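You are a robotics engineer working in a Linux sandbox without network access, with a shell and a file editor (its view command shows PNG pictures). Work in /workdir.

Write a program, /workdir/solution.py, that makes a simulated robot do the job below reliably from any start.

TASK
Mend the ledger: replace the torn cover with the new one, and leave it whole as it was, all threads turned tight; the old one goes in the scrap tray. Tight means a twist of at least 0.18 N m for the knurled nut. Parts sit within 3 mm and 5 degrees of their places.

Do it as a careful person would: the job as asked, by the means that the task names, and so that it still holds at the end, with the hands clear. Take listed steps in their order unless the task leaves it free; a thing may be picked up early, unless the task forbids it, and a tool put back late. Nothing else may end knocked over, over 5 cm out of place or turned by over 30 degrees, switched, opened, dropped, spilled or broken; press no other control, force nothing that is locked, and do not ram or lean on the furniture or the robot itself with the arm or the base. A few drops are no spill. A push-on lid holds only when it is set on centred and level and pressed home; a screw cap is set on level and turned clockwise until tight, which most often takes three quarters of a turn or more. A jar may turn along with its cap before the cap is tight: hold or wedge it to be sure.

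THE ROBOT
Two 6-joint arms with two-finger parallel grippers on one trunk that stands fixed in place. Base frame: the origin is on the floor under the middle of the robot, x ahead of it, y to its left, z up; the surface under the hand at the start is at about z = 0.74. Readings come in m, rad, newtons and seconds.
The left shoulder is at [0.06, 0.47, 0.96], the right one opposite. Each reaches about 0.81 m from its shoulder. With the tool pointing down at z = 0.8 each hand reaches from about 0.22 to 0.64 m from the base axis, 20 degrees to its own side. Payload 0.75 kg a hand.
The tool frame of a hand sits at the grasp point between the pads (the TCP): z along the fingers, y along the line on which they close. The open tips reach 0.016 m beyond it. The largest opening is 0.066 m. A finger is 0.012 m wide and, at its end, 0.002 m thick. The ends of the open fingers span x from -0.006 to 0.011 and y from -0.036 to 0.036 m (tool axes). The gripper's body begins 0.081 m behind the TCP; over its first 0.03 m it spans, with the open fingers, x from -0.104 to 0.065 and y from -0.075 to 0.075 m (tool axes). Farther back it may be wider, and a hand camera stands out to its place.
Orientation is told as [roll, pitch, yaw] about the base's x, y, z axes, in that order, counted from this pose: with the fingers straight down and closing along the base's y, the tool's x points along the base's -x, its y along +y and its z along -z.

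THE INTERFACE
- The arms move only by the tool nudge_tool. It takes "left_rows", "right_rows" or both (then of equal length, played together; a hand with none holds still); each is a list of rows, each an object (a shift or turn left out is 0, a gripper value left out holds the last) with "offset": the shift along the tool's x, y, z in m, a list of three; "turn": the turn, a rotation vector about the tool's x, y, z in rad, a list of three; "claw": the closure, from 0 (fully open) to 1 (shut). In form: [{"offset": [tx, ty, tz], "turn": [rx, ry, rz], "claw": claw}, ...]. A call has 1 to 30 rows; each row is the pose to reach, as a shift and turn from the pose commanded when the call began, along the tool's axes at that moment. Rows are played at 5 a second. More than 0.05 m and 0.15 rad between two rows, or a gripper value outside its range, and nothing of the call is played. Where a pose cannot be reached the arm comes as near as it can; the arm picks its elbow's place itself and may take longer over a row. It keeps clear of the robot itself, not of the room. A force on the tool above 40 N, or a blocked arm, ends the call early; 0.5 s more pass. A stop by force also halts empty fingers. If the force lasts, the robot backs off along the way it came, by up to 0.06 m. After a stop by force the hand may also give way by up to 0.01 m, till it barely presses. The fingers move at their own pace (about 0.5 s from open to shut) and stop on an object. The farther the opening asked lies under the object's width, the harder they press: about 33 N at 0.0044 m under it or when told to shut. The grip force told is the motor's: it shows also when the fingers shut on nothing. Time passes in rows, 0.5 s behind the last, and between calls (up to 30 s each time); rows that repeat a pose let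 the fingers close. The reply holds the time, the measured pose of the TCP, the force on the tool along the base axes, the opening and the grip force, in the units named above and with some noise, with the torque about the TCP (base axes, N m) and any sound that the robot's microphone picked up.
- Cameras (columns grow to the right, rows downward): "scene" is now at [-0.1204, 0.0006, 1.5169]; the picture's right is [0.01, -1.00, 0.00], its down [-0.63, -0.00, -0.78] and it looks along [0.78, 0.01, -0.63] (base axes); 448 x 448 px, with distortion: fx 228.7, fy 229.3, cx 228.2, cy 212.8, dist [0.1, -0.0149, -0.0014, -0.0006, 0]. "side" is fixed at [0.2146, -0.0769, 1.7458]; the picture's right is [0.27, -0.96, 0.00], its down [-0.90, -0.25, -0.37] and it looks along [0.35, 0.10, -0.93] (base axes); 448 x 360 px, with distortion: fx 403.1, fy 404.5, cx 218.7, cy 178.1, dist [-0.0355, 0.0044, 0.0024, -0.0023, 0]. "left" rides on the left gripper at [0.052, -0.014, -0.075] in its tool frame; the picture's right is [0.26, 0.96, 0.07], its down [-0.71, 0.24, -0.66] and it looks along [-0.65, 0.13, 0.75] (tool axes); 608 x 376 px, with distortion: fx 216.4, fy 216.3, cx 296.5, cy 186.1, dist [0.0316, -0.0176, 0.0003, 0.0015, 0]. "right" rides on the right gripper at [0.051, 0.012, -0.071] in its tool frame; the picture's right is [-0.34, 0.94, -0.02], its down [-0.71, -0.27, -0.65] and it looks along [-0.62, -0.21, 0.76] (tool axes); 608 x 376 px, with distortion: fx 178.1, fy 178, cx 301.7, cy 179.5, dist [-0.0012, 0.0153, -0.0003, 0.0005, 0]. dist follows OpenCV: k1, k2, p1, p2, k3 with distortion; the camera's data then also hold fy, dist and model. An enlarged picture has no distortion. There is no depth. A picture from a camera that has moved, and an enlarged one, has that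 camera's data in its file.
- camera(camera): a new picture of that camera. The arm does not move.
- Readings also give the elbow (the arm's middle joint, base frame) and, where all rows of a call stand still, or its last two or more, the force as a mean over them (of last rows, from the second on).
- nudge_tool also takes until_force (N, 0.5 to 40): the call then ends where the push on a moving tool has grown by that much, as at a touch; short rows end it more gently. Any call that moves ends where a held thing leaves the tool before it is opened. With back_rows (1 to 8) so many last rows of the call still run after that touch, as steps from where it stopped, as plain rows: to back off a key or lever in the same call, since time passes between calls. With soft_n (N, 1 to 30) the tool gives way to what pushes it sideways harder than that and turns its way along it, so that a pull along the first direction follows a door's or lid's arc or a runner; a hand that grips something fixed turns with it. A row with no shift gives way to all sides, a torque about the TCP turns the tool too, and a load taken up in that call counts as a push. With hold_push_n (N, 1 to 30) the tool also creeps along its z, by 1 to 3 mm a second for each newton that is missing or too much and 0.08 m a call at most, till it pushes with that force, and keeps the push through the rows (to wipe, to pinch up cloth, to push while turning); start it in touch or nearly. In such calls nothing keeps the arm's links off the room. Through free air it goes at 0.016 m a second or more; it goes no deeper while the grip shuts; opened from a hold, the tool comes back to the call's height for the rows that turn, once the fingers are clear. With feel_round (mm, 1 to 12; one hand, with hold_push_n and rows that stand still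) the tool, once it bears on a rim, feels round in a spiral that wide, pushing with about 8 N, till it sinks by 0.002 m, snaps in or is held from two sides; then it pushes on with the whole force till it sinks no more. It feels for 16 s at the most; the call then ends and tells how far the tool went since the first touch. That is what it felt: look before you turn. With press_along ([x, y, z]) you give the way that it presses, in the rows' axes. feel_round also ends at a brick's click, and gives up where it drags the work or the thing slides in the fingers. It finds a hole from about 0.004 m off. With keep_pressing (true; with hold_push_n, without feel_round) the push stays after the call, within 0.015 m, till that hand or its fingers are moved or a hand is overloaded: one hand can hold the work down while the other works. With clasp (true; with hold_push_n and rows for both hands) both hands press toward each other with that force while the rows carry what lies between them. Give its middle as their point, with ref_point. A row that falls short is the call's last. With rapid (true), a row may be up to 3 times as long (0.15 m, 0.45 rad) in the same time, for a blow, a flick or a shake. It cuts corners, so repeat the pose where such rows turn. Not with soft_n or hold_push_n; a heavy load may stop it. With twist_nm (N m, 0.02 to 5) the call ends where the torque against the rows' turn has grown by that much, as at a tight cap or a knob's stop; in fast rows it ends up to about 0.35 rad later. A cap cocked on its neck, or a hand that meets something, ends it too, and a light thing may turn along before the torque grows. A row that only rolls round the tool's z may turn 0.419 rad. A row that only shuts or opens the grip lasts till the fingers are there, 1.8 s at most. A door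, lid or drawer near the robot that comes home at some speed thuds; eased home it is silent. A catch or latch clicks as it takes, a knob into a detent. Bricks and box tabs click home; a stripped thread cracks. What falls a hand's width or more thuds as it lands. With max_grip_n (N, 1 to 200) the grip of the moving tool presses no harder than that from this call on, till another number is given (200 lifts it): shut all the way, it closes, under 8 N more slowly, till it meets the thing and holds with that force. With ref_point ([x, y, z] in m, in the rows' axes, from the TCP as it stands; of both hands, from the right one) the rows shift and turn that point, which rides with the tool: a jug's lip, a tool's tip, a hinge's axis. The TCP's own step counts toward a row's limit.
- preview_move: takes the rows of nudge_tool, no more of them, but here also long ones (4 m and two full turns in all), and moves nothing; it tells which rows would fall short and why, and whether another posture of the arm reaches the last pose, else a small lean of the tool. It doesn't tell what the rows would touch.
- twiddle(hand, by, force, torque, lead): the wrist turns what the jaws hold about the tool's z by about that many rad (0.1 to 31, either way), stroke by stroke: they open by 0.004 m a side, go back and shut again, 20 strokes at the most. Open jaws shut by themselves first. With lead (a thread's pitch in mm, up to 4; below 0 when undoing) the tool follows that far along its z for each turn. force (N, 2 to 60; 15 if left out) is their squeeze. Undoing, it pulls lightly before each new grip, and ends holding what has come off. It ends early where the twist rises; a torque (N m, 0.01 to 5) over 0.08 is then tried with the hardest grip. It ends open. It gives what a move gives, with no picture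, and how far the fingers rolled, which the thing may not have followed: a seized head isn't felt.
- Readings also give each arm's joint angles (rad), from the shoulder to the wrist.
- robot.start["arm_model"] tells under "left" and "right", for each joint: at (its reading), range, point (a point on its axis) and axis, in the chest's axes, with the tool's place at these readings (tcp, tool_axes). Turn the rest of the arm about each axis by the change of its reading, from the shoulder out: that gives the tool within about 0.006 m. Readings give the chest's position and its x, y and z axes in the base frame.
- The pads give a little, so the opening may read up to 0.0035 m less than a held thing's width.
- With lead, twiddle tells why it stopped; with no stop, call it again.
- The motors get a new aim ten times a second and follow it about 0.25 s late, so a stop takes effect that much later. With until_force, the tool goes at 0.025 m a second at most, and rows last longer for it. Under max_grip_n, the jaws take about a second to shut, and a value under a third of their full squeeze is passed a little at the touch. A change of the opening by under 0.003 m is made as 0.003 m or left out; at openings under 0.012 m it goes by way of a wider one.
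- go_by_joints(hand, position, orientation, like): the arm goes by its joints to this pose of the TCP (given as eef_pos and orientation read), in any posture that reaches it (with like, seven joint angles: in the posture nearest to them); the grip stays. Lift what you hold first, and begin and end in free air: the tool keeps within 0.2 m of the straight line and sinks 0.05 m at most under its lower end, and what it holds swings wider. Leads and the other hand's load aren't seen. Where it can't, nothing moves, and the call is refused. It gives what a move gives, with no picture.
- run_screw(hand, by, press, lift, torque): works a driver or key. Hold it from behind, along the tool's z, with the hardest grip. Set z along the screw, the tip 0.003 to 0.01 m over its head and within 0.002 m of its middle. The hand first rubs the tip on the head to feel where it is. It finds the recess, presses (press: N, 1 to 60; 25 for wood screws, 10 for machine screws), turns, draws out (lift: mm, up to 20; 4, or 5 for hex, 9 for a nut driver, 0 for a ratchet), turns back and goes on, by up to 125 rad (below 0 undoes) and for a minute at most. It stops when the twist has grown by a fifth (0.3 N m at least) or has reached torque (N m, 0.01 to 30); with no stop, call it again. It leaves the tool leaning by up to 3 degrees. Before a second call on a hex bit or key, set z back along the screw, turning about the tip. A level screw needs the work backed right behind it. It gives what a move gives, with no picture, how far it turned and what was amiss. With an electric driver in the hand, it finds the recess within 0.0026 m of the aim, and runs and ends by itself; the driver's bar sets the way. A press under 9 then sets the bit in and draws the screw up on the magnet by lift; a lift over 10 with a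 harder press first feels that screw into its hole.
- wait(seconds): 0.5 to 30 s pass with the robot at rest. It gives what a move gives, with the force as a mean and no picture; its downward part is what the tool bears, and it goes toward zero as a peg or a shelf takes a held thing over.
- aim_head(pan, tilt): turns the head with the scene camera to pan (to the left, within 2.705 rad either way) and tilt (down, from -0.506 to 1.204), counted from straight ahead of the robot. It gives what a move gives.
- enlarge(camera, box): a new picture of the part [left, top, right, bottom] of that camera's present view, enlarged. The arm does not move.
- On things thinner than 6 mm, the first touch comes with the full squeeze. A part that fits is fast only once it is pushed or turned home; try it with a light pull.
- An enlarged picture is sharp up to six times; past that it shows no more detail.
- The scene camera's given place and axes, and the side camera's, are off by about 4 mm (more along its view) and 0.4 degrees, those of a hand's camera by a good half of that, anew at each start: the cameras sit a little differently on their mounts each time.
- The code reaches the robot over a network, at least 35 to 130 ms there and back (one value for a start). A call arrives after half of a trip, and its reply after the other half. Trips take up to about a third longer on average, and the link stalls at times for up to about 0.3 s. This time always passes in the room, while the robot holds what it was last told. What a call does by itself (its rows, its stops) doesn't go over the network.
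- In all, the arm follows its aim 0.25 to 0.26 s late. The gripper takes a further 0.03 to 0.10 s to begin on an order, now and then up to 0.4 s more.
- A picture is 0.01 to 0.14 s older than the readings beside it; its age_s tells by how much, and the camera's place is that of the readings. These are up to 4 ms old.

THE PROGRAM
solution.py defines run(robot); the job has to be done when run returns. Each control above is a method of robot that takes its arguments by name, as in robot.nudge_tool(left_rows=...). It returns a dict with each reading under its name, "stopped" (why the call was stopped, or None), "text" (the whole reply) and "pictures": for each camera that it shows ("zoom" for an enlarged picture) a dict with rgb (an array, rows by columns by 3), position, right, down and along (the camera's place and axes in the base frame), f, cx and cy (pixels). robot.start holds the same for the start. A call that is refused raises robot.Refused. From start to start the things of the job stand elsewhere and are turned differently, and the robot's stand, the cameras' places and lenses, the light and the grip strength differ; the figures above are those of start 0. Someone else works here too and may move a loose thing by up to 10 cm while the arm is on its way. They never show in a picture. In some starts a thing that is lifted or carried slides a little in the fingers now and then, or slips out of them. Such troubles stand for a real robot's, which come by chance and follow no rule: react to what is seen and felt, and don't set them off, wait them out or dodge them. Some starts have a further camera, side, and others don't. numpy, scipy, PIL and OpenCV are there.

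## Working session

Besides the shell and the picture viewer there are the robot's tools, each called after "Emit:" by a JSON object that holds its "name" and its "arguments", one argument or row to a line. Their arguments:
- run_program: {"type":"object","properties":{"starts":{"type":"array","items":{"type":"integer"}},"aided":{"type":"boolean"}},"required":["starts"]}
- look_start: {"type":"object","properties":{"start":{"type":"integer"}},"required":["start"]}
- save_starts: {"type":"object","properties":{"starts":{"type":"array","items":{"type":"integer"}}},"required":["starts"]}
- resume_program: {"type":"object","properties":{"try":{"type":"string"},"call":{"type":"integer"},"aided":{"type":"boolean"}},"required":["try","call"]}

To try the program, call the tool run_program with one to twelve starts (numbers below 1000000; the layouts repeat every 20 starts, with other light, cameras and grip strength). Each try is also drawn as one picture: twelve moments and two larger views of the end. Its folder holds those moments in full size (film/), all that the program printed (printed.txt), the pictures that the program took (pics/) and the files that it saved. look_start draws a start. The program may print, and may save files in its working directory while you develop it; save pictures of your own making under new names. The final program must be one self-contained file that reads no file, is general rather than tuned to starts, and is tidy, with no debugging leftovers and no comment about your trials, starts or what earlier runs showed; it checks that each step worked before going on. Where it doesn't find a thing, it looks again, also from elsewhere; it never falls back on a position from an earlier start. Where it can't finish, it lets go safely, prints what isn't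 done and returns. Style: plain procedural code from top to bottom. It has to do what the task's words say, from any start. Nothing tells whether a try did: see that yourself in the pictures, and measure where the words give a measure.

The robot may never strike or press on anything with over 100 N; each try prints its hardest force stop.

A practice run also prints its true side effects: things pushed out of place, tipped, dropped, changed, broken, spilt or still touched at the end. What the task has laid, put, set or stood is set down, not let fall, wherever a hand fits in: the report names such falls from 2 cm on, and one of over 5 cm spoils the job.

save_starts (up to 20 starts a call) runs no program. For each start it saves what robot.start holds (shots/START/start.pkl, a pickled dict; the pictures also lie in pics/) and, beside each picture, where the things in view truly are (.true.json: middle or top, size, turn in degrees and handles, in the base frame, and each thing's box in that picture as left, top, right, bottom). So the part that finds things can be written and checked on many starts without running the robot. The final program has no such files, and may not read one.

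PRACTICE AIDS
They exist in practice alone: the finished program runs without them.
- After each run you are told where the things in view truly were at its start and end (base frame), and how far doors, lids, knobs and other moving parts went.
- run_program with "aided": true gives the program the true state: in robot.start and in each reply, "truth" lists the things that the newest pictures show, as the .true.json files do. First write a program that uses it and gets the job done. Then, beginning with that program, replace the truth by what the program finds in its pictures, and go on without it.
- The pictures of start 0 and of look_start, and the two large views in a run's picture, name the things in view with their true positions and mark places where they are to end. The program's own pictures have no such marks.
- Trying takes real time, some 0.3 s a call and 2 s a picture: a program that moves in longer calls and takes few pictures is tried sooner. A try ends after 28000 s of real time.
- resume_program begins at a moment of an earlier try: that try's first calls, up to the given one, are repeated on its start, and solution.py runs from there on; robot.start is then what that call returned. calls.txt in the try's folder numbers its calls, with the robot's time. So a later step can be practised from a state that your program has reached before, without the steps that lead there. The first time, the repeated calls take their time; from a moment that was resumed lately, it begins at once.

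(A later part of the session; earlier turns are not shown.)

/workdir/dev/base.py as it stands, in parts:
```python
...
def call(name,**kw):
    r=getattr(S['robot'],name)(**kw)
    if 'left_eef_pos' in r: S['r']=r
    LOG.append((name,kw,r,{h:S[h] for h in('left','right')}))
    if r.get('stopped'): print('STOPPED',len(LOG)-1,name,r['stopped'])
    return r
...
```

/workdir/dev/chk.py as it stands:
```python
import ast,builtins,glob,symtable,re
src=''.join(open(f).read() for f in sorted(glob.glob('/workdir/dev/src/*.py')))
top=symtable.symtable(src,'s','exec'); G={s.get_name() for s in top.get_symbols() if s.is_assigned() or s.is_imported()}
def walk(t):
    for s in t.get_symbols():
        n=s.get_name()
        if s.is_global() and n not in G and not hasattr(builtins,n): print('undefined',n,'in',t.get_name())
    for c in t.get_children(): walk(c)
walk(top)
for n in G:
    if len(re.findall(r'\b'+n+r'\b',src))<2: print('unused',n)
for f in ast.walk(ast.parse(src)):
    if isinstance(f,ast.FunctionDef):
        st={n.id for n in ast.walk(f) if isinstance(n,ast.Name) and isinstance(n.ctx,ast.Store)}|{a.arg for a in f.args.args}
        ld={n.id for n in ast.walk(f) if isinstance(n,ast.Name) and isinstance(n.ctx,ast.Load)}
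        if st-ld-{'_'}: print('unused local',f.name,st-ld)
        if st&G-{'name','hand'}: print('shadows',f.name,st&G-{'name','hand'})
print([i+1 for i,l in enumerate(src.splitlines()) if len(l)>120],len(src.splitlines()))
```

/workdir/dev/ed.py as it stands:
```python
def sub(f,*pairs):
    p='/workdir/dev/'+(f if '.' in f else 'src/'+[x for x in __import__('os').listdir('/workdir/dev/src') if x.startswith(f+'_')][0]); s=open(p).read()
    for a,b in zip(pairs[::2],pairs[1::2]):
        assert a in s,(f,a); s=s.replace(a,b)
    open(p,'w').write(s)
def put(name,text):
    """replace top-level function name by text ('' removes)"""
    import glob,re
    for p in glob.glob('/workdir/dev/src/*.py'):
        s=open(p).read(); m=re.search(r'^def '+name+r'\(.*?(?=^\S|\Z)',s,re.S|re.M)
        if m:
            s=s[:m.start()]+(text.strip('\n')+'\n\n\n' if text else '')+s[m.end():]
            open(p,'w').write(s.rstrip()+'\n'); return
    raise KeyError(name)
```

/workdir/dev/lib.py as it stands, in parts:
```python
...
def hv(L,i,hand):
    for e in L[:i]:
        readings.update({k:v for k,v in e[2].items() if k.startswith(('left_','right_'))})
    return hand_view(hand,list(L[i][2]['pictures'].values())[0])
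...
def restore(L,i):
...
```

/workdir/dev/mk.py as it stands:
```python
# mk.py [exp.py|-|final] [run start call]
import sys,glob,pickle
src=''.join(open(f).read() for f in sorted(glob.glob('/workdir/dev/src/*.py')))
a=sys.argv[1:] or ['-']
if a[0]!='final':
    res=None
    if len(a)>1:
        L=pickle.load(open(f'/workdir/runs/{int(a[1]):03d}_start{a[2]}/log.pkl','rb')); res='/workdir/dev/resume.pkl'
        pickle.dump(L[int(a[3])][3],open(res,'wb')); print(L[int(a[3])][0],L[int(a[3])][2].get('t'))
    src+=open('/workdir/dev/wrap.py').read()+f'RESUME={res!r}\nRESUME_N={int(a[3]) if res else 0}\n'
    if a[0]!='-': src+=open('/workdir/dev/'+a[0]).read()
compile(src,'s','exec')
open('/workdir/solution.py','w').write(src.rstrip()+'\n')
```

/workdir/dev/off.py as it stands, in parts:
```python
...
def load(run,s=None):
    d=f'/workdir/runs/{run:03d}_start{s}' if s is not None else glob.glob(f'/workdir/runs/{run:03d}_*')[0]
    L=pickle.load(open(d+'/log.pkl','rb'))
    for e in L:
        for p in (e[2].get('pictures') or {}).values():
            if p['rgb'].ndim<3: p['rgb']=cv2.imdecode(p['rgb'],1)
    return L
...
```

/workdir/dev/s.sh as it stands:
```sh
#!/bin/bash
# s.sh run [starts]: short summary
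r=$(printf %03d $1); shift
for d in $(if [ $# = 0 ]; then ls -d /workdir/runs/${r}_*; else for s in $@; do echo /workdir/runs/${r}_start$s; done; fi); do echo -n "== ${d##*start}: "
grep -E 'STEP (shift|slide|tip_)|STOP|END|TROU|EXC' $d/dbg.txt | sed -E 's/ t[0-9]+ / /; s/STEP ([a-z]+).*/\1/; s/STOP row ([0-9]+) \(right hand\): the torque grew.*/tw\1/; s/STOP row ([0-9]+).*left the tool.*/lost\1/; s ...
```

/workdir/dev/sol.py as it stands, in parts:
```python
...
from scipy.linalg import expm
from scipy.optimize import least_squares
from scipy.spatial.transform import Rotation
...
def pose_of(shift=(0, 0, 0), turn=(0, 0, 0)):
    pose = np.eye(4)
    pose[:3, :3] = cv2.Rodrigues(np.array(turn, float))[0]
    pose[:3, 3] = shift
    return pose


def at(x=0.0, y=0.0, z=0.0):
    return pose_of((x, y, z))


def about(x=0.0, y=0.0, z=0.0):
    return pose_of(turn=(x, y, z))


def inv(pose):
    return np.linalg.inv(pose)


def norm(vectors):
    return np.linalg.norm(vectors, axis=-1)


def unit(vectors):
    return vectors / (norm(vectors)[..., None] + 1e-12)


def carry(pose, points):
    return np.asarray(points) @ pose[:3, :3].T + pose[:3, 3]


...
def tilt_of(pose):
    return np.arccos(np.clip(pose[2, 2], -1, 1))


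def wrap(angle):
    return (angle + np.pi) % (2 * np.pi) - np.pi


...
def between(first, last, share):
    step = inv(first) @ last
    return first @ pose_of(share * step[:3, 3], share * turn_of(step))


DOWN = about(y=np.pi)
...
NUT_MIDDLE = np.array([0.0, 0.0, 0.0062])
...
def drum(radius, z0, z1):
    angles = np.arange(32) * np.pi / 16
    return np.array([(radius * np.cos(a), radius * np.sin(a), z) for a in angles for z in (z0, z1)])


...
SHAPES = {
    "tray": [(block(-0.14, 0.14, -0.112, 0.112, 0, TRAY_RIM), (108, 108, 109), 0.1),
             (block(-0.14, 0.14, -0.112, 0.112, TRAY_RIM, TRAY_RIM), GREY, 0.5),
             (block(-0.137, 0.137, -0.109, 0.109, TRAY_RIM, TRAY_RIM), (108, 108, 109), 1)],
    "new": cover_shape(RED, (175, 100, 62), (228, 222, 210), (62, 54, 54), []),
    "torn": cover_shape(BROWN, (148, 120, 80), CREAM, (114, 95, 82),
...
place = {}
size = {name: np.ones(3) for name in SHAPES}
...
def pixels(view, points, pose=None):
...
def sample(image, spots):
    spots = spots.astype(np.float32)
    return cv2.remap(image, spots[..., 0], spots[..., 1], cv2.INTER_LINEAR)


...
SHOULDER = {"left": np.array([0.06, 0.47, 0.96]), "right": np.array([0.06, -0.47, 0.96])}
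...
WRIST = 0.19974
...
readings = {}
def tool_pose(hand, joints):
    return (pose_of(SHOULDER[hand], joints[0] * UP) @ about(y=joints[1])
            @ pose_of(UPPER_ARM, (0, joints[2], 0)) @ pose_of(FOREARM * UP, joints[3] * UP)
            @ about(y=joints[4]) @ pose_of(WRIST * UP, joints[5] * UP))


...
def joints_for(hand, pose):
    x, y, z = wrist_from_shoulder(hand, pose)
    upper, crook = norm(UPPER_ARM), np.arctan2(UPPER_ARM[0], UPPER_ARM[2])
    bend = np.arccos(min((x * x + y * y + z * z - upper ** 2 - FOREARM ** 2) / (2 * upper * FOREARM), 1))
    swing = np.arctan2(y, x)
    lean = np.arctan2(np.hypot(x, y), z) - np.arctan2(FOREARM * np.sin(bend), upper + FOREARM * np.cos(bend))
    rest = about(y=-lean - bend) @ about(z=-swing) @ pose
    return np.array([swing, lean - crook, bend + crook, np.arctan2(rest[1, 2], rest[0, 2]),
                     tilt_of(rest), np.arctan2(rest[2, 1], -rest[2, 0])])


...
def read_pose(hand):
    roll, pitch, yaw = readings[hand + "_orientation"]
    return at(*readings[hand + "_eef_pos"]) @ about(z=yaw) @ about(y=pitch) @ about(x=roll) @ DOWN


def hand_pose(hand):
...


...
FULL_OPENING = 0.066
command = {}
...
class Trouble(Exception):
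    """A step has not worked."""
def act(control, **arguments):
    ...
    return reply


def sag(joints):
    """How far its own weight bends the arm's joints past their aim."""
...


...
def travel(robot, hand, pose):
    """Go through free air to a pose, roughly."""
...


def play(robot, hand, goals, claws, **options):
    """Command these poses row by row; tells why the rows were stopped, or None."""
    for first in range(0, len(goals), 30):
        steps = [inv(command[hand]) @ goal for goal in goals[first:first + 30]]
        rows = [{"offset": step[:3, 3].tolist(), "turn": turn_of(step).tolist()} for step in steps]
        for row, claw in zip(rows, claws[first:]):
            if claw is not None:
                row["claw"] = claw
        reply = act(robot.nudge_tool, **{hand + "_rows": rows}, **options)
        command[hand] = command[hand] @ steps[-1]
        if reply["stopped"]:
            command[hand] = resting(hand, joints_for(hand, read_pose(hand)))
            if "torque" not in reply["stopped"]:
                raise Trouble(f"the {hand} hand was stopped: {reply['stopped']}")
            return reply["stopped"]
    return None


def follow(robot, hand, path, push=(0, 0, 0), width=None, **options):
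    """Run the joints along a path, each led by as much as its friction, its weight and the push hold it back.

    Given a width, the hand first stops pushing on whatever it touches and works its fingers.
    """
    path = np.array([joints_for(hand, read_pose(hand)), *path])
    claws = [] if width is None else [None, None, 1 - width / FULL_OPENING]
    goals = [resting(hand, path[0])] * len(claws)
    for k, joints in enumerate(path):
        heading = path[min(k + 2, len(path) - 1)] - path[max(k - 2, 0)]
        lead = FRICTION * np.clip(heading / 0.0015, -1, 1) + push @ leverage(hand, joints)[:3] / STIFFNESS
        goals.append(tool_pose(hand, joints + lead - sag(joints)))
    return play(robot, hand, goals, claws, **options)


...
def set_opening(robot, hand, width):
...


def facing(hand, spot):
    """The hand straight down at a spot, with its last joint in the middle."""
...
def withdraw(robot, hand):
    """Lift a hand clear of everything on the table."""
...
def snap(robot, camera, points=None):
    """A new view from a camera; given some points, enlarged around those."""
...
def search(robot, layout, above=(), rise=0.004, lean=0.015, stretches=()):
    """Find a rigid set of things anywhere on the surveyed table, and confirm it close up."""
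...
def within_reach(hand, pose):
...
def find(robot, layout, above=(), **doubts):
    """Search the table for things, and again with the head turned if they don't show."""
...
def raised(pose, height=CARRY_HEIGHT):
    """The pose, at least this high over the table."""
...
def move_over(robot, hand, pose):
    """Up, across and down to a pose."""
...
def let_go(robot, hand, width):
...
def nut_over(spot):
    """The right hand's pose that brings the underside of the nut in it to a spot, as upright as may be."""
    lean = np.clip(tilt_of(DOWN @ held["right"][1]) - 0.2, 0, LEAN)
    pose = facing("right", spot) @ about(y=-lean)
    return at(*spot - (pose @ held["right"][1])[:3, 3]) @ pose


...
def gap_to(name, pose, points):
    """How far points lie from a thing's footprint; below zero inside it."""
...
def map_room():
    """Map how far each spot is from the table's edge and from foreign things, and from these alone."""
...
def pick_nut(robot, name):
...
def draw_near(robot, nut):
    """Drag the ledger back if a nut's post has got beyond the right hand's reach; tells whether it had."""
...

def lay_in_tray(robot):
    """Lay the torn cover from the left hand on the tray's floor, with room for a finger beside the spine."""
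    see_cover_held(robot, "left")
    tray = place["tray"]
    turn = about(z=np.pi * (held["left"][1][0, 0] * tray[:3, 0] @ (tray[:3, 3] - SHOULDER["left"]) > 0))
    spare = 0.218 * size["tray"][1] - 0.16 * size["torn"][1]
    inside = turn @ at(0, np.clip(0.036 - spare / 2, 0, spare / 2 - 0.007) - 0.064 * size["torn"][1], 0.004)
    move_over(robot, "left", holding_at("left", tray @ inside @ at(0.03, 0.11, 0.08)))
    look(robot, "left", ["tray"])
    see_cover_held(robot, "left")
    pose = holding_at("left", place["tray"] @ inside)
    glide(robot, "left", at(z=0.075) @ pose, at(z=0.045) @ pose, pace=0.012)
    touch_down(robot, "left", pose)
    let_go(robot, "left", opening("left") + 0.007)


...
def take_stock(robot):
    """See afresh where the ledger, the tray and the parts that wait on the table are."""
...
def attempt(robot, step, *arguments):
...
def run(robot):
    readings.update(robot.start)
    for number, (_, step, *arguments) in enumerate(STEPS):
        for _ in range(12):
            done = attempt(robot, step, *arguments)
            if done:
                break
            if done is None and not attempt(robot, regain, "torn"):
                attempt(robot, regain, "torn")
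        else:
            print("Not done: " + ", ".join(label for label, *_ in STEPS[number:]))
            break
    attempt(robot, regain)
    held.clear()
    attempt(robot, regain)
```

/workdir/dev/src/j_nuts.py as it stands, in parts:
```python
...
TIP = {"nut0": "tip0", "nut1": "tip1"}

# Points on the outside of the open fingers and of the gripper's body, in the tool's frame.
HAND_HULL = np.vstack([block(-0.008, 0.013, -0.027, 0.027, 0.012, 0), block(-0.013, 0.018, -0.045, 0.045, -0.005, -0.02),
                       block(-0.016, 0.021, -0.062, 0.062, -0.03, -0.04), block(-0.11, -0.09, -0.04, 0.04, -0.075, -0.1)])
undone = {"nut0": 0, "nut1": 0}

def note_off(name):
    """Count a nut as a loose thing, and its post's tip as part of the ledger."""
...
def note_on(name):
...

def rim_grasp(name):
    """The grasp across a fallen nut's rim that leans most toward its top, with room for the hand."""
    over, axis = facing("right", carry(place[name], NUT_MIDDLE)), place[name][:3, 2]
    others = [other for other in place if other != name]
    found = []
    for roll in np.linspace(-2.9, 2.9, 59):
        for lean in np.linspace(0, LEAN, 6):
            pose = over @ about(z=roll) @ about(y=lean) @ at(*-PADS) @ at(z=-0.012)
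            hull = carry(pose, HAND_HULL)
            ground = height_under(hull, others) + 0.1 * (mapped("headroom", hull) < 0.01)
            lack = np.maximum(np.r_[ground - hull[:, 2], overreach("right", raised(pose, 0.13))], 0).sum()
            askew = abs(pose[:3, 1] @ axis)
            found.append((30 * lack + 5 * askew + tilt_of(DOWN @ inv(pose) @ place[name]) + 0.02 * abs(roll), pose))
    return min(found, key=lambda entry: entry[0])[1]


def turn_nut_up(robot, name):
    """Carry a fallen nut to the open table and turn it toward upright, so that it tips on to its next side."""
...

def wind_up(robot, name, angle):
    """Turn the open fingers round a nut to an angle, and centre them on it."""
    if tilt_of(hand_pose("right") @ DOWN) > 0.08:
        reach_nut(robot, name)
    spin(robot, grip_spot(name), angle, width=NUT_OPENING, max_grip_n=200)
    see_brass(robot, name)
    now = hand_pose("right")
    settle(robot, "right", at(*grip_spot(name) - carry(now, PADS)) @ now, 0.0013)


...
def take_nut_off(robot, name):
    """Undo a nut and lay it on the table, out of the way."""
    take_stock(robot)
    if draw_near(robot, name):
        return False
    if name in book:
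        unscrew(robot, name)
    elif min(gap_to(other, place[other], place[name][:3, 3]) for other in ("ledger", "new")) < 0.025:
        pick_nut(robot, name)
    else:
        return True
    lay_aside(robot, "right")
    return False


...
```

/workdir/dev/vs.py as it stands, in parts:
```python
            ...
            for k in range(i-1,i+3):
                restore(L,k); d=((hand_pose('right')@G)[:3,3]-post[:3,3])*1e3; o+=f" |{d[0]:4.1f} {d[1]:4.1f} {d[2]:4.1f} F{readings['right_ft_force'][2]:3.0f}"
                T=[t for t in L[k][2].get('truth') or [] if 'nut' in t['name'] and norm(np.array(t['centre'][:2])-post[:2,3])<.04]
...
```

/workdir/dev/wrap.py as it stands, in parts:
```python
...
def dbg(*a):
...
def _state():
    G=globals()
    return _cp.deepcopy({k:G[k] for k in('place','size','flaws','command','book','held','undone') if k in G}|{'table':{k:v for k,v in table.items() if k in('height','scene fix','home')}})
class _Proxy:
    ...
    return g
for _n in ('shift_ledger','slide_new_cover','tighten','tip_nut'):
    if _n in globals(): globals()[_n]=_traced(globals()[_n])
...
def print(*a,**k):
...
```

```bash
cd /workdir/dev; python - <<'E'
from lib import *
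L=load(35,7)
t=L[-1][2]['text']; print(t[t.find('right_ft'):]); print({k:v for k,v in L[-1][2].items() if not k.startswith(('left','right')) and k not in('text','truth')}); print(L[-2][2]['t'])
for run,s in((30,6),(34,18)):
  L=load(run,s)
  for i,e in enumerate(L):
    if 'lay_in_tray' in e[2].get('who','') and 'left_eef_pos' in e[2]:
        restore(L,i); print(i,e[2]['who'].split('>')[-1],e[2]['left_joint angles'],((command['left']-read_pose('left'))[:3,3]*1e3).round(1))
E
```

```text
right_ft_force: [1.0, 0.0, 3.4]
right_moment: [0.04, 0.22, -0.05]
right_gripper_width: 0.0262
right_grasp_force: 31.2
right_joint angles: [0.063, 0.18, 0.0, 2.346, 0.218, 0.017, -0.161]
right_elbow: [0.1719, -0.4631, 1.2448]
right hand out of reach, approached as far as the arm can: row 11 (row 11: the arm can't take that pose from this posture; short by 0.012 m and 0.017 rad)
right joints allow a turn about the tool's z of: [5.236, -3.84]
chest position: [0.0001, 0.0001, 0.96]
chest axes: [[1.0, 0.0, 0.0], [0.0, 1.0, 0.0], [0.0, 0.0, 1.0]]
head pan, tilt: [-0.002, 0.901]
{'stopped': None, 't': 523.5, 'chest position': [0.0001, 0.0001, 0.96], 'chest axes': [[1.0, 0.0, 0.0], [0.0, 1.0, 0.0], [0.0, 0.0, 1.0]], 'head pan, tilt': [-0.002, 0.901], 'pictures': {}, 'who': 'turn_nut_up>lay_aside>move_over>glide'}
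520.5
343 steady_view [0.639, 0.658, 0.0, 1.347, 0.499, 0.899, -1.236] [ 4.5 -3.5 15.1]
345 glide [0.534, 0.215, 0.0, 2.152, -0.525, 0.368, 0.801] [ 4.7 -0.6 12.8]
346 steady_view [0.534, 0.215, 0.0, 2.152, -0.525, 0.368, 0.801] [ 4.7 -0.7 12.8]
348 steady_view [0.534, 0.215, 0.0, 2.152, -0.525, 0.368, 0.801] [ 4.7 -0.7 12.8]
350 glide [0.188, 0.319, 0.0, 2.18, -0.068, 0.117, 0.051] [3.7 0.3 4.3]
351 glide [0.183, 0.436, 0.0, 2.178, -0.113, -0.01, 0.101] [9.5 0.3 8. ]
352 creep [0.188, 0.449, 0.0, 2.178, 0.311, -0.061, -0.337] [ 0.3  4.  -2.8]
353 touch_down [0.19, 0.449, 0.0, 2.178, 0.384, -0.061, -0.405] [ 4.6 -0.9  7.4]
354 set_opening [0.19, 0.449, 0.0, 2.178, 0.438, -0.059, -0.454] [ 5.1 -1.4  8. ]
326 steady_view [0.614, 0.787, 0.0, 1.185, 0.503, 0.986, -1.251] [ 4.6 -3.7 17.8]
328 glide [0.892, 0.265, 0.0, 2.145, -0.583, 0.393, 0.855] [ 3.2 -5.5 13.5]
329 steady_view [0.892, 0.265, 0.0, 2.145, -0.578, 0.393, 0.852] [ 3.6 -5.3 13.5]
331 steady_view [0.892, 0.265, 0.0, 2.145, -0.578, 0.393, 0.852] [ 3.6 -5.3 13.5]
333 glide [0.536, 0.379, 0.0, 2.138, -0.079, 0.188, 0.052] [ 2.  -3.8  4.3]
334 glide [0.539, 0.494, 0.0, 2.133, -0.225, 0.068, 0.209] [ 7.  -5.7  7.9]
335 creep [0.538, 0.501, 0.0, 2.135, -0.305, 0.042, 0.283] [ 1.4 -2.1 -2.1]
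336 touch_down [0.538, 0.503, 0.0, 2.135, -0.307, 0.04, 0.284] [ 4.3 -2.5  7.6]
337 set_opening [0.538, 0.503, 0.0, 2.135, -0.319, 0.042, 0.291] [ 4.4 -3.   7.7]
```

```bash
cd /workdir/dev; python - <<'E'
from lib import *
import re
for run,ss in((30,[12,0,1,3,6]),(31,[2,7,8,9,10,11,13]),(34,[14,15,16,17,18,19,4,5])):
  for s in ss:
    for i,e in enumerate(load(run,s)):
        m=re.search('.*(out of reach|short by).*',e[2].get('text',''))
        if m: print(run,s,i,e[2]['who'][-40:],m.group(0)[50:170])
E
cat > x9.py <<'E'
import re
def experiment(robot):
    h='right'; withdraw(robot,h); base=np.array([0.06,0.0,2.3,0,0.15,0]); P=tool_pose(h,base); dbg('RES',P[:3,3])
    for lat in (0,.002,.005,.01,.02,.04,.08):
        start=P@at(z=-WRIST)@about(x=lat)@at(z=WRIST)
        act(robot.go_by_joints,hand=h,position=start[:3,3].tolist(),orientation=Rotation.from_matrix((start@DOWN)[:3,:3]).as_euler('xyz').tolist())
        out=[]
        zs=np.linspace(0,.09,4000); J=np.array([joints_for(h,at(z=-z)@start) for z in zs]); s=np.r_[0,np.cumsum(np.maximum(abs(wrap(np.diff(J[:,3]))),.02*.09/4000/.001))]
        for nm,zz in [(p,np.arange(p,.0901,p)) for p in(.016,.008,.004)]+[(f'j{q}',np.interp(np.arange(q,s[-1],q),s,zs)) for q in(.6,.4,.25,.15)]:
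            steps=[inv(start)@at(z=-z)@start for z in zz[:30]]
            try: t=robot.preview_move(right_rows=[{'offset':q[:3,3].tolist()} for q in steps])['text']
            except robot.Refused as e: t=str(e)
            if lat==.01 and nm in(.016,'j0.15'): dbg('RES',t[:600])
            out.append((nm,'X' if 'short by' in t else 'ok'))
        dbg('RES',lat,readings['right_joint angles'][4:6],out)
E
python mk.py x9.py 31 7 348
```

```text
30 6 355 _torn_cover>overview>park>withdraw>glide rm can: row 3 (row 3: the arm can't take that pose from this posture; short by 0.011 m and 0.017 rad)
31 10 366 _torn_cover>lay_in_tray>touch_down>creep rm can: row 5 (row 5: joint 2 at its end (1 is at the shoulder); short by 0.004 m and 0.0 rad)
nudge_tool 477.9
```

Emit:
{"name": "resume_program", "arguments": {
  "try": "031_start7",
  "call": 348,
  "aided": true
}}

```text
start 7: the program ran to its end; ended at 492 s after 60 calls; force stops 0; side effects: none; picture: runs/036_start7/film.png
truly, at the start (base frame, m): back board middle [0.436, -0.129, 0.759], turned -78.0 degrees; page section middle [0.437, -0.131, 0.739], turned -78.0 degrees; page section middle [0.437, -0.131, 0.748], turned -78.0 degrees; page section middle [0.437, -0.131, 0.757], turned -78.0 degrees; new cover middle [0.456, -0.306, 0.738], turned -81.0 degrees; knurled nut middle [0.387, -0.206, 0.787], turned -146.0 degrees; knurled nut middle [0.512, -0.179, 0.786], turned 20.0 degrees; torn cover middle [0.436, -0.129, 0.77], turned -78.0 degrees; scrap tray top [0.489, 0.216, 0.734], turned -89.0 degrees; scrap tray middle [0.489, 0.216, 0.746], turned -89.0 degrees; guide card middle [0.414, 0.466, 0.786], turned -93.0 degrees
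truly, at the end (base frame, m): back board middle [0.435, -0.131, 0.759], turned -79.0 degrees; page section middle [0.436, -0.133, 0.739], turned -79.0 degrees; page section middle [0.436, -0.133, 0.748], turned -79.0 degrees; page section middle [0.436, -0.133, 0.757], turned -79.0 degrees; new cover middle [0.436, -0.132, 0.77], turned -79.0 degrees; knurled nut middle [0.46, -0.443, 0.738], turned 107.0 degrees; knurled nut middle [0.549, -0.452, 0.738], turned -81.0 degrees; torn cover middle [0.489, 0.2, 0.742], turned 91.0 degrees; scrap tray top [0.489, 0.216, 0.734], turned -89.0 degrees; guide card middle [0.416, 0.504, 0.786], turned -93.0 degrees; guide card middle [0.419, 0.542, 0.786], turned -93.0 degrees; guide card middle [0.414, 0.466, 0.786], turned -93.0 degrees; guide card middle [0.421, 0.579, 0.786], turned -93.0 degrees; guide card middle [0.423, 0.617, 0.786], turned -93.0 degrees; guide card middle [0.426, 0.655, 0.786], turned -93.0 degrees; guide stand middle [0.421, 0.579, 0.744], turned -93.0 degrees
```

```bash
cd /workdir/dev; cat ../runs/036_start7/dbg.txt | cut -c1-500
```

```text
352 t480 RES [ 0.4699 -0.4454  0.9063]
354 t482 EXTRA {'every row is in reach': ''}
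355 t482 EXTRA {'every row is in reach': ''}
356 t482 EXTRA {'every row is in reach': ''}
357 t482 EXTRA {'every row is in reach': ''}
358 t482 EXTRA {'every row is in reach': ''}
359 t482 EXTRA {'every row is in reach': ''}
360 t482 EXTRA {'every row is in reach': ''}
360 t482 RES 0 [0.016, 0.157] [(0.016, 'ok'), (0.008, 'ok'), (0.004, 'ok'), ('j0.6', 'ok'), ('j0.4', 'ok'), ('j0.25', 'ok'), ('j0.15', 'ok')]
362 t483 EXTRA {'every row is in reach': ''}
363 t483 EXTRA {'every row is in reach': ''}
364 t483 EXTRA {'every row is in reach': ''}
365 t483 EXTRA {'every row is in reach': ''}
366 t483 EXTRA {'every row is in reach': ''}
367 t483 EXTRA {'every row is in reach': ''}
368 t483 EXTRA {'every row is in reach': ''}
368 t483 RES 0.002 [-0.012, 0.157] [(0.016, 'ok'), (0.008, 'ok'), (0.004, 'ok'), ('j0.6', 'ok'), ('j0.4', 'ok'), ('j0.25', 'ok'), ('j0.15', 'ok')]
370 t485 EXTRA {'every row is in reach': ''}
371 t485 EXTRA {'every row is in reach': ''}
372 t485 EXTRA {'every row is in reach': ''}
373 t485 EXTRA {'every row is in reach': ''}
374 t485 EXTRA {'every row is in reach': ''}
375 t485 EXTRA {'every row is in reach': ''}
376 t485 EXTRA {'every row is in reach': ''}
376 t485 RES 0.005 [-0.014, 0.157] [(0.016, 'ok'), (0.008, 'ok'), (0.004, 'ok'), ('j0.6', 'ok'), ('j0.4', 'ok'), ('j0.25', 'ok'), ('j0.15', 'ok')]
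378 t486 RES right hand would fall short: row 3 (row 3: the arm can't take that pose from this posture; short by 0.012 m and 0.0 rad; another posture of the arm reaches the last pose)
380 t486 EXTRA {'every row is in reach': ''}
383 t486 EXTRA {'every row is in reach': ''}
384 t486 EXTRA {'every row is in reach': ''}
384 t486 RES every row is in reach
384 t486 RES 0.01 [-0.089, 0.157] [(0.016, 'X'), (0.008, 'X'), (0.004, 'ok'), ('j0.6', 'X'), ('j0.4', 'X'), ('j0.25', 'ok'), ('j0.15', 'ok')]
390 t488 EXTRA {'every row is in reach': ''}
391 t488 EXTRA {'every row is in reach': ''}
392 t488 EXTRA {'every row is in reach': ''}
392 t488 RES 0.02 [-0.103, 0.157] [(0.016, 'X'), (0.008, 'X'), (0.004, 'X'), ('j0.6', 'X'), ('j0.4', 'ok'), ('j0.25', 'ok'), ('j0.15', 'ok')]
396 t490 EXTRA {'every row is in reach': ''}
398 t490 EXTRA {'every row is in reach': ''}
399 t490 EXTRA {'every row is in reach': ''}
400 t490 EXTRA {'every row is in reach': ''}
400 t490 RES 0.04 [-0.216, 0.157] [(0.016, 'X'), (0.008, 'X'), (0.004, 'ok'), ('j0.6', 'X'), ('j0.4', 'ok'), ('j0.25', 'ok'), ('j0.15', 'ok')]
402 t491 EXTRA {'every row is in reach': ''}
403 t491 EXTRA {'every row is in reach': ''}
404 t491 EXTRA {'every row is in reach': ''}
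405 t491 EXTRA {'every row is in reach': ''}
406 t491 EXTRA {'every row is in reach': ''}
407 t491 EXTRA {'every row is in reach': ''}
408 t491 EXTRA {'every row is in reach': ''}
408 t491 RES 0.08 [-0.487, 0.169] [(0.016, 'ok'), (0.008, 'ok'), (0.004, 'ok'), ('j0.6', 'ok'), ('j0.4', 'ok'), ('j0.25', 'ok'), ('j0.15', 'ok')]
408 t491 END real 11 cpu 1
```

```bash
cd /workdir/dev; python - <<'E'
from ed import *
sub('d','''    return np.array([swing, lean - crook, bend + crook, np.arctan2(rest[1, 2], rest[0, 2]),
                     tilt_of(rest), np.arctan2(rest[2, 1], -rest[2, 0])])''','''    side = np.copysign(1, readings[hand + "_joint angles"][5])
    return np.array([swing, lean - crook, bend + crook, np.arctan2(side * rest[1, 2], side * rest[0, 2]),
                     side * tilt_of(rest), np.arctan2(side * rest[2, 1], -side * rest[2, 0])])''')
sub('e','def play(robot','''def eased(hand, last, goal, halvings=5):
    """The rows from one pose to the next; where the wrist is nearly straight, its swing needs short ones."""
    if not halvings or abs(wrap(joints_for(hand, goal)[3] - joints_for(hand, last)[3])) < 0.22:
        return [goal]
    middle = between(last, goal, 0.5)
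    return eased(hand, last, middle, halvings - 1) + eased(hand, middle, goal, halvings - 1)


def play(robot''','''            return reply["stopped"]
''','''            return reply["stopped"]
        if "out of reach" in reply["text"] and norm((command[hand] - read_pose(hand))[:3, 3]) > 0.025:
            travel(robot, hand, hand_pose(hand))
            raise Trouble(f"the {hand} hand falls short of its aim")
''','''    for k, joints in enumerate(path):
''','''    last = command[hand]
    for k, joints in enumerate(path):
''','''        goals.append(tool_pose(hand, joints + lead - sag(joints)))
''','''        goals += eased(hand, last, tool_pose(hand, joints + lead - sag(joints)))
        last = goals[-1]
''')
sub('h','facing("right", spot) @ about(y=-lean)','facing("right", spot) @ about(z=-lean) @ about(y=-lean)')
sub('l','''    readings.update(robot.start)
''','''    readings.update(robot.start)
    command.update({hand: read_pose(hand) for hand in SHOULDER})
''')
E
python mk.py x8.py 31 7 348
```

```text
nudge_tool 477.9
```

Emit:
{"name": "resume_program", "arguments": {
  "try": "031_start7",
  "call": 348,
  "aided": true
}}

```text
start 7: the program ran to its end; ended at 714 s after 153 calls; force stops 0; side effects: none; picture: runs/037_start7/film.png
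truly, at the start (base frame, m): back board middle [0.436, -0.129, 0.759], turned -78.0 degrees; page section middle [0.437, -0.131, 0.739], turned -78.0 degrees; page section middle [0.437, -0.131, 0.748], turned -78.0 degrees; page section middle [0.437, -0.131, 0.757], turned -78.0 degrees; new cover middle [0.456, -0.306, 0.738], turned -81.0 degrees; knurled nut middle [0.387, -0.206, 0.787], turned -146.0 degrees; knurled nut middle [0.512, -0.179, 0.786], turned 20.0 degrees; torn cover middle [0.436, -0.129, 0.77], turned -78.0 degrees; scrap tray top [0.489, 0.216, 0.734], turned -89.0 degrees; scrap tray middle [0.489, 0.216, 0.746], turned -89.0 degrees; guide card middle [0.414, 0.466, 0.786], turned -93.0 degrees
truly, at the end (base frame, m): back board middle [0.435, -0.131, 0.759], turned -79.0 degrees; page section middle [0.436, -0.133, 0.739], turned -79.0 degrees; page section middle [0.436, -0.133, 0.748], turned -79.0 degrees; new cover middle [0.436, -0.132, 0.77], turned -79.0 degrees; knurled nut middle [0.466, -0.445, 0.738], turned 22.0 degrees; knurled nut middle [0.549, -0.452, 0.738], turned -81.0 degrees; torn cover middle [0.489, 0.2, 0.742], turned 91.0 degrees; scrap tray top [0.489, 0.216, 0.734], turned -89.0 degrees; guide card middle [0.416, 0.504, 0.786], turned -93.0 degrees; guide card middle [0.419, 0.542, 0.786], turned -93.0 degrees; guide card middle [0.414, 0.466, 0.786], turned -93.0 degrees; guide card middle [0.421, 0.579, 0.786], turned -93.0 degrees; guide card middle [0.423, 0.617, 0.786], turned -93.0 degrees; guide card middle [0.426, 0.655, 0.786], turned -93.0 degrees; guide stand middle [0.421, 0.579, 0.744], turned -93.0 degrees; partition middle [0.532, -0.79, 0.811], turned -93.0 degrees
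```

```bash
cd /workdir/dev; grep -v ' fit ' ../runs/037_start7/dbg.txt | cut -c1-300
```

```text
392 t536 RES lies 75.96927885018437 [ 0.457 -0.455  0.738] 180.0 180
397 t542 RES shot [ 0.4453 -0.4488  0.7462] [ 0.457 -0.455  0.738] 180.0 180
402 t551 RES shot [ 0.4453 -0.4488  0.7462] [ 0.457 -0.455  0.738] 180.0 180
407 t558 RES shot [ 0.4453 -0.4488  0.7462] [ 0.457 -0.455  0.738] 180.0 180
424 t586 RES lies 179.7158522269168 [ 0.458 -0.455  0.738] 180.0 180
429 t593 RES shot [ 0.4463 -0.4488  0.7462] [ 0.458 -0.455  0.738] 180.0 180
434 t602 RES shot [ 0.4463 -0.4488  0.7462] [ 0.458 -0.455  0.738] 180.0 180
439 t609 RES shot [ 0.4463 -0.4488  0.7462] [ 0.458 -0.455  0.738] 180.0 180
456 t640 RES lies 104.92106405465893 [ 0.465 -0.45   0.744] -50.0 90
461 t647 RES shot [ 0.4523 -0.4446  0.7509] [ 0.465 -0.45   0.744] -50.0 90
466 t655 RES shot [ 0.4523 -0.4446  0.7509] [ 0.465 -0.45   0.744] -50.0 90
471 t662 RES shot [ 0.4523 -0.4446  0.7509] [ 0.465 -0.45   0.744] -50.0 90
486 t692 RES lies 15.292554305518319 [ 0.466 -0.445  0.738] 22.0 0
491 t698 RES shot [ 0.4543 -0.4388  0.7436] [ 0.466 -0.445  0.738] 22.0 0
496 t707 RES shot [ 0.4543 -0.4388  0.7436] [ 0.466 -0.445  0.738] 22.0 0
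501 t714 RES shot [ 0.4543 -0.4388  0.7436] [ 0.466 -0.445  0.738] 22.0 0
501 t714 END real 129 cpu 7
```

```bash
cd /workdir/dev; python - <<'E'
from lib import *
L=load(37,7)
rows=[]
for r in ((397,402,407),(461,466,471),(491,496,501)):
    ims=[]
    for i in r:
        p=L[i][2]['pictures']['zoom']; im=p['rgb'] if p['rgb'].ndim==3 else cv2.imdecode(p['rgb'],1)
        ims.append(cv2.resize(im[98:278,204:404],None,fx=1.5,fy=1.5))
    rows.append(np.hstack(ims))
cv2.imwrite('/workdir/pics/a.png',np.vstack(rows)[...,::-1])
E
```

```text
(no output)
```

View /workdir/pics/a.png

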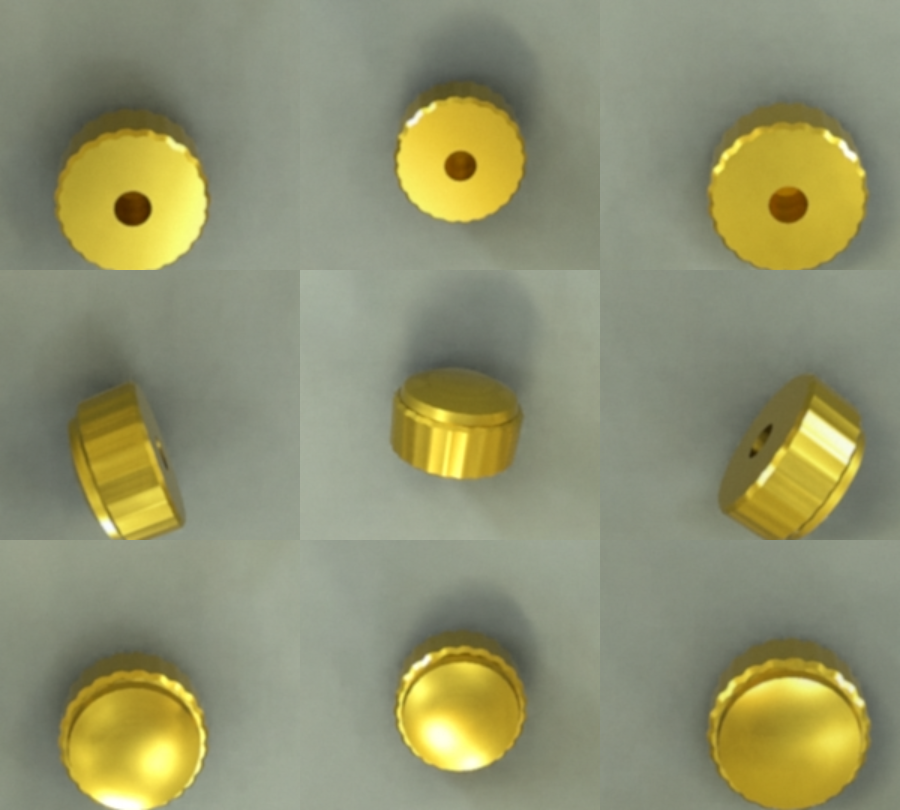

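```bash
cd /workdir/dev; python - <<'E'
from ed import *
import re
s=open('src/j_nuts.py').read()
a=s.index('def rim_grasp'); b=s.index('def wind_up'); moved=s[a:b]; s=s[:a]+s[b:]
a=s.index('\n# Points on the outside'); b=s.index('undone = {'); hull=s[a+1:b]; s=s[:a]+s[b:]
open('src/j_nuts.py','w').write(s)
open('src/jj_fallen.py','w').write('''

# ---------------------------------------------------------------- a nut that may have fallen

'''+hull+'''in_doubt = set()


def off_brass(view):
    """For each pixel, how many pixels it lies outside of anything broad and brass."""
    yellow = cv2.blur(view["tone"] @ np.float32([0, 1, -1]), (3, 3))
    ground, peak = np.percentile(yellow, (50, 99.7))
    brass = np.uint8(yellow > ground + max(0.4 * (peak - ground), 0.15))
    brass = cv2.morphologyEx(cv2.morphologyEx(brass, cv2.MORPH_CLOSE, np.ones((5, 5))), cv2.MORPH_OPEN, np.ones((9, 9)))
    return cv2.GaussianBlur(cv2.distanceTransform(1 - brass, cv2.DIST_L2, 5), (0, 0), 1.5)


def hole_contrast(views, pose):
    """How much darker than all round it the middle of a nut's underside would be in this pose, where that shows."""
    spots = np.array([(x, y, 0) for x in np.linspace(-0.002, 0.002, 9) for y in np.linspace(-0.002, 0.002, 9)])
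    contrasts = []
    for view in views:
        if unit(pose[:3, 3] - view["pose"][:3, 3]) @ pose[:3, 2] > 0.17:
            inner, outer = (sample(view["tone"][..., 1], pixels(view, carry(pose, spots[:, None] + drum(radius, 0, 0))))
                            for radius in (0.0018, 0.0055))
            contrasts.append((np.percentile(outer, 10, axis=1) - np.median(inner, 1)).max())
    return np.median(contrasts) if contrasts else 0.12


def nut_pose(views, name):
    """The pose, however turned, at which a nut's rims lie on brass in all views; None if there is none."""
    rims = 1.04 * size[name] * (SHAPES[name][0][0][::3] - NUT_MIDDLE)
    maps = [off_brass(view) for view in views]

    def misses(amounts, start):
        points = carry(start @ pose_of(0.01 * amounts[:3], (*amounts[3:], 0)), rims)
        return np.concatenate([map_coordinates(off, pixels(view, points).T[::-1], float, 1, "nearest")
                               * norm(points - view["pose"][:3, 3]) / view["focal"][0] / 0.001
                               for off, view in zip(maps, views)])

    found = []
    for turn in np.vstack([drum(radius, 0, 0)[::11] for radius in (0.5, 1.4)]):
        start = pose_of(carry(place[name], NUT_MIDDLE), turn)
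        result = least_squares(misses, np.zeros(5), args=(start,), max_nfev=40)
        found.append((result.fun.mean(), start @ pose_of(0.01 * result.x[:3], (*result.x[3:], 0))))
    miss, pose = min(found, key=lambda entry: entry[0])
    sides = [pose @ about(x=turn) @ at(*-NUT_MIDDLE) for turn in (0, np.pi)]
    return max(sides, key=lambda side: hole_contrast(views, side)) if miss < 0.7 else None


def inspect_nut(robot, name):
    """Look at a nut from three sides and tell its pose, or None if it isn't there."""
    middle, views = carry(place[name], NUT_MIDDLE), []
    set_opening(robot, "right", FULL_OPENING)
    for roll in (-2.1, 2.1, 0):
        move_over(robot, "right", within_reach("right", raised(facing("right", middle)) @ about(z=roll) @ at(x=0.045)))
        act(robot.wait, seconds=0.5)
        views.append(snap(robot, "right", middle + drum(0.04, 0, 0)))
    return nut_pose(views, name)


'''+moved+'''def recover_nut(robot, name):
    """Tells whether a nut sits on its post or stands upright on the open table; if not, works toward that."""
    pose = inspect_nut(robot, name)
    note_off(name)
    if pose is None:
        return False
    upright, spot = tilt_of(pose) < 0.25, pose[:3, 3]
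    place[name] = at(*spot) if upright else pose
    if upright and TIP[name] in book and norm((spot - place[TIP[name]][:3, 3])[:2]) < 0.008:
        note_on(name)
    elif not upright or min(gap_to(other, place[other], spot) for other in place if other != name) < 0.035:
        turn_nut_up(robot, name)
        return False
    in_doubt.discard(name)
    return True
''')
sub('a','from scipy.optimize','from scipy.ndimage import map_coordinates\nfrom scipy.optimize')
sub('j','''    if draw_near(robot, name):
        return False''','''    if draw_near(robot, name) or name in in_doubt and not recover_nut(robot, name):
        return False''')
sub('l','''            if done is None and not attempt(robot, regain, "torn"):
                attempt(robot, regain, "torn")''','''            if done is None:
                in_doubt.update(arguments)
                if not attempt(robot, regain, "torn"):
                    attempt(robot, regain, "torn")''')
sub('wrap.py',"'undone')","'undone','in_doubt')","'tighten','tip_nut'","'tighten','turn_nut_up','recover_nut'")
sub('s.sh','shift|slide|tip_','shift|slide|turn|recover')
E
cat > t12.py <<'E'
from lib import *
rng=np.random.default_rng(1)
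for run,sets in((37,((397,402,407),(429,434,439),(461,466,471),(491,496,501))),(33,((378,383,388),))):
  L=load(run,7)
  for r in sets:
    restore(L,r[-1]); V=[hv(L,i,'right') for i in r]; T=place['nut0']
    for k in range(2):
        place['nut0']=at(*carry(T,NUT_MIDDLE)+rng.normal(0,.006,3)); t=time.time(); P=nut_pose(V,'nut0')
        print(r, None if P is None else (((carry(P,NUT_MIDDLE)-carry(T,NUT_MIDDLE))*1e3).round(1),P[:3,2].round(2),T[:3,2].round(2),round(hole_contrast(V,P),2),round(hole_contrast(V,P@at(z=.0124)@about(x=np.pi)),2)),round(time.time()-t,1))
E
python t12.py; python chk.py
```

```text
(397, 402, 407) (array([ 0.3, -0.6,  1.8]), array([ 0.95,  0.29, -0.07]), array([0., 0., 1.]), np.float32(0.01), np.float32(-0.01)) 0.4
(397, 402, 407) (array([ 0.3, -0.6,  1.8]), array([ 0.96,  0.27, -0.05]), array([0., 0., 1.]), np.float32(0.01), np.float32(-0.01)) 0.4
(429, 434, 439) (array([-0.6,  0.3,  2.2]), array([ 0.71, -0.71,  0.01]), array([ 0., -0., -1.]), np.float32(-0.02), np.float32(-0.05)) 0.4
(429, 434, 439) (array([-0.5,  0.3,  2.2]), array([ 0.71, -0.7 ,  0.02]), array([ 0., -0., -1.]), np.float32(-0.02), np.float32(-0.05)) 0.4
(461, 466, 471) None 0.3
(461, 466, 471) None 0.3
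(491, 496, 501) (array([ 0.8, -0.3, -0.7]), array([-0.94, -0.23,  0.26]), array([0., 0., 1.]), 0.12, np.float32(-0.04)) 0.3
(491, 496, 501) (array([ 0.8, -0.3, -0.7]), array([-0.94, -0.23,  0.26]), array([0., 0., 1.]), 0.12, np.float32(-0.04)) 0.3
(378, 383, 388) (array([ 1.1, -0.3, -0.6]), array([-0.9 , -0.33,  0.29]), array([0., 0., 1.]), 0.12, np.float32(-0.04)) 0.4
(378, 383, 388) (array([ 1.1, -0.3, -0.6]), array([-0.9 , -0.33,  0.29]), array([0., 0., 1.]), 0.12, np.float32(-0.04)) 0.3
unused run
[1429, 1430] 1835
```

```bash
cd /workdir/dev; python - <<'E'
from ed import *
put('off_brass','''
def brass_blob(view):
    """The outline, in pixels, of the largest broad patch of brass in a view."""
    yellow = cv2.blur(view["tone"] @ np.float32([0, 1, -1]), (3, 3))
    ground, peak = np.percentile(yellow, (50, 99.3))
    brass = np.uint8(yellow > ground + max(0.45 * (peak - ground), 0.15))
    for kind, width in ((cv2.MORPH_CLOSE, 5), (cv2.MORPH_OPEN, 15)):
        brass = cv2.morphologyEx(brass, kind, cv2.getStructuringElement(cv2.MORPH_ELLIPSE, (width, width)))
    blobs, _ = cv2.findContours(brass, cv2.RETR_EXTERNAL, cv2.CHAIN_APPROX_SIMPLE)
    return max(blobs, key=cv2.contourArea, default=np.zeros((1, 1, 2)))[:, 0]
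''')
put('nut_pose','''
def nut_pose(views, name):
    """The pose, however turned, at which a nut fills the brass patch in all views; None if there is none."""
    rims = size[name] * (SHAPES[name][0][0] - NUT_MIDDLE)
    compass = drum(1, 0, 0)[::4, :2].T
    extents = [(brass_blob(view) @ compass).max(0) for view in views]

    def misses(amounts, start):
        points = carry(start @ pose_of(0.01 * amounts[:3], (*amounts[3:], 0)), rims)
        return np.concatenate([((pixels(view, points) @ compass).max(0) - extent)
                               * norm(points[0] - view["pose"][:3, 3]) / view["focal"][0] / 0.001
                               for extent, view in zip(extents, views)])

    found = []
    for turn in np.vstack([drum(radius, 0, 0)[::11] for radius in (0.5, 1.4, 2.7)]):
        start = pose_of(carry(place[name], NUT_MIDDLE), turn)
        result = least_squares(misses, np.zeros(5), args=(start,), loss="soft_l1", f_scale=0.5, max_nfev=60)
        found.append((abs(result.fun).mean(), start @ pose_of(0.01 * result.x[:3], (*result.x[3:], 0))))
    miss, pose = min(found, key=lambda entry: entry[0])
    sides = [pose @ about(x=turn) @ at(*-NUT_MIDDLE) for turn in (0, np.pi)]
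    print('   ',[(round(float(m),2),round(np.degrees(tilt_of(p)))) for m,p in sorted(found,key=lambda e:e[0])[::3]])
    return max(sides, key=lambda side: hole_contrast(views, side)) if miss < 1.8 else None
''')
sub('a','from scipy.ndimage import map_coordinates\n','')
E
sed -i 's/for k in range(2)/for k in range(1)/' t12.py; python t12.py
```

```text
    [(0.56, 161), (0.58, 149), (0.59, 33), (0.6, 36), (0.61, 37), (0.64, 20)]
(397, 402, 407) (array([ 0. , -0.6,  2.7]), array([-0.16, -0.29, -0.94]), array([0., 0., 1.]), np.float32(0.86), 0.12) 0.6
    [(0.55, 149), (0.57, 38), (0.58, 34), (0.59, 162), (0.63, 22), (0.64, 18)]
(429, 434, 439) (array([-0.3, -0.3,  3.6]), array([ 0.5 , -0.14, -0.86]), array([ 0., -0., -1.]), np.float32(0.23), 0.12) 0.6
    [(1.76, 96), (1.8, 96), (1.89, 86), (1.99, 87), (2.03, 86), (2.05, 87)]
(461, 466, 471) (array([1.1, 0.9, 1.6]), array([0.75, 0.65, 0.1 ]), array([0.76, 0.65, 0.  ]), 0.12, np.float32(-0.02)) 0.7
    [(19.73, 133), (19.84, 145), (19.91, 110), (19.95, 112), (19.99, 108), (20.09, 83)]
(491, 496, 501) None 0.5
    [(0.73, 142), (0.74, 42), (0.75, 152), (0.8, 149), (0.83, 30), (0.85, 31)]
(378, 383, 388) (array([-0. , -0.6,  1.3]), array([-0.57, -0.23,  0.79]), array([0., 0., 1.]), 0.12, np.float32(-0.07)) 0.6
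```

```bash
cd /workdir/dev; python - <<'E'
from ed import *
sub('jj','def brass_blob(view):','def brass_blob(view, point):','of the largest broad patch of brass in a view','of the broad patch of brass that lies nearest to a point',
'''    return max(blobs, key=cv2.contourArea, default=np.zeros((1, 1, 2)))[:, 0]''','''    spot = pixels(view, point).tolist()
    return max(blobs, key=lambda blob: cv2.pointPolygonTest(blob, spot, True) + np.sqrt(cv2.contourArea(blob)),
               default=np.zeros((1, 1, 2)))[:, 0]''','brass_blob(view) @','brass_blob(view, place[name][:3, 3]) @','at(x=0.045)','at(x=0.09)',"    print('   ',","    dbg('   ',")
E
cat > x10.py <<'E'
def tnut(name):
    t=min([t for t in TRUTH['t'] if t['name']=='knurled nut'],key=lambda t:norm(np.array(t['centre'])-place[name][:3,3]),default={'centre':[0,0,0],'yaw':0}); return np.array(t['centre']),t['yaw'],t.get('tilt')
_ins=inspect_nut
def inspect_nut(robot,name):
    P=_ins(robot,name); dbg('RES inspect',None if P is None else (carry(P,NUT_MIDDLE),round(np.degrees(tilt_of(P)))),'true',*tnut(name)); return P
def experiment(robot):
    take_stock(robot); map_room()
    for k,(name,dx,dy) in enumerate((('nut0',.006,0),('nut1',0,.009),('nut0',0,-.009),('nut1',0.003,-.004))):
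        if name in book: continue
        pick_nut(robot,name); move_over(robot,'right',nut_over(place[TIP[name]][:3,3]+(dx,dy,.04))); let_go(robot,'right',FULL_OPENING); in_doubt.add(name); dbg('RES dropped',name)
        for _ in range(5):
            if attempt(robot,lambda robot:(take_stock(robot),recover_nut(robot,name))[1]) is None: attempt(robot,regain)
            if name not in in_doubt: break
        else: return
E
python mk.py x10.py 31 7 348
```

```text
nudge_tool 477.9
```

Emit:
{"name": "resume_program", "arguments": {
  "try": "031_start7",
  "call": 348,
  "aided": true
}}

```text
start 7: the program ran to its end; ended at 898 s after 307 calls; force stops 0; side effects: none; picture: runs/038_start7/film.png
truly, at the start (base frame, m): back board middle [0.436, -0.129, 0.759], turned -78.0 degrees; page section middle [0.437, -0.131, 0.739], turned -78.0 degrees; page section middle [0.437, -0.131, 0.748], turned -78.0 degrees; page section middle [0.437, -0.131, 0.757], turned -78.0 degrees; new cover middle [0.456, -0.306, 0.738], turned -81.0 degrees; knurled nut middle [0.387, -0.206, 0.787], turned -146.0 degrees; knurled nut middle [0.512, -0.179, 0.786], turned 20.0 degrees; torn cover middle [0.436, -0.129, 0.77], turned -78.0 degrees; scrap tray top [0.489, 0.216, 0.734], turned -89.0 degrees; scrap tray middle [0.489, 0.216, 0.746], turned -89.0 degrees; guide card middle [0.414, 0.466, 0.786], turned -93.0 degrees
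truly, at the end (base frame, m): back board middle [0.435, -0.131, 0.759], turned -79.0 degrees; page section middle [0.436, -0.133, 0.739], turned -79.0 degrees; page section middle [0.436, -0.133, 0.748], turned -79.0 degrees; page section middle [0.436, -0.133, 0.757], turned -79.0 degrees; new cover middle [0.436, -0.132, 0.77], turned -79.0 degrees; knurled nut middle [0.457, -0.356, 0.738], turned 118.0 degrees; knurled nut middle [0.574, -0.339, 0.738], turned 179.0 degrees; torn cover middle [0.489, 0.2, 0.742], turned 91.0 degrees; scrap tray top [0.489, 0.216, 0.734], turned -89.0 degrees; leaflet middle [0.782, -0.236, 0.863], turned -91.0 degrees; guide card middle [0.416, 0.504, 0.786], turned -93.0 degrees; guide card middle [0.419, 0.542, 0.786], turned -93.0 degrees; guide card middle [0.414, 0.466, 0.786], turned -93.0 degrees; guide card middle [0.421, 0.579, 0.786], turned -93.0 degrees; guide card middle [0.423, 0.617, 0.786], turned -93.0 degrees; guide card middle [0.426, 0.655, 0.786], turned -93.0 degrees
```

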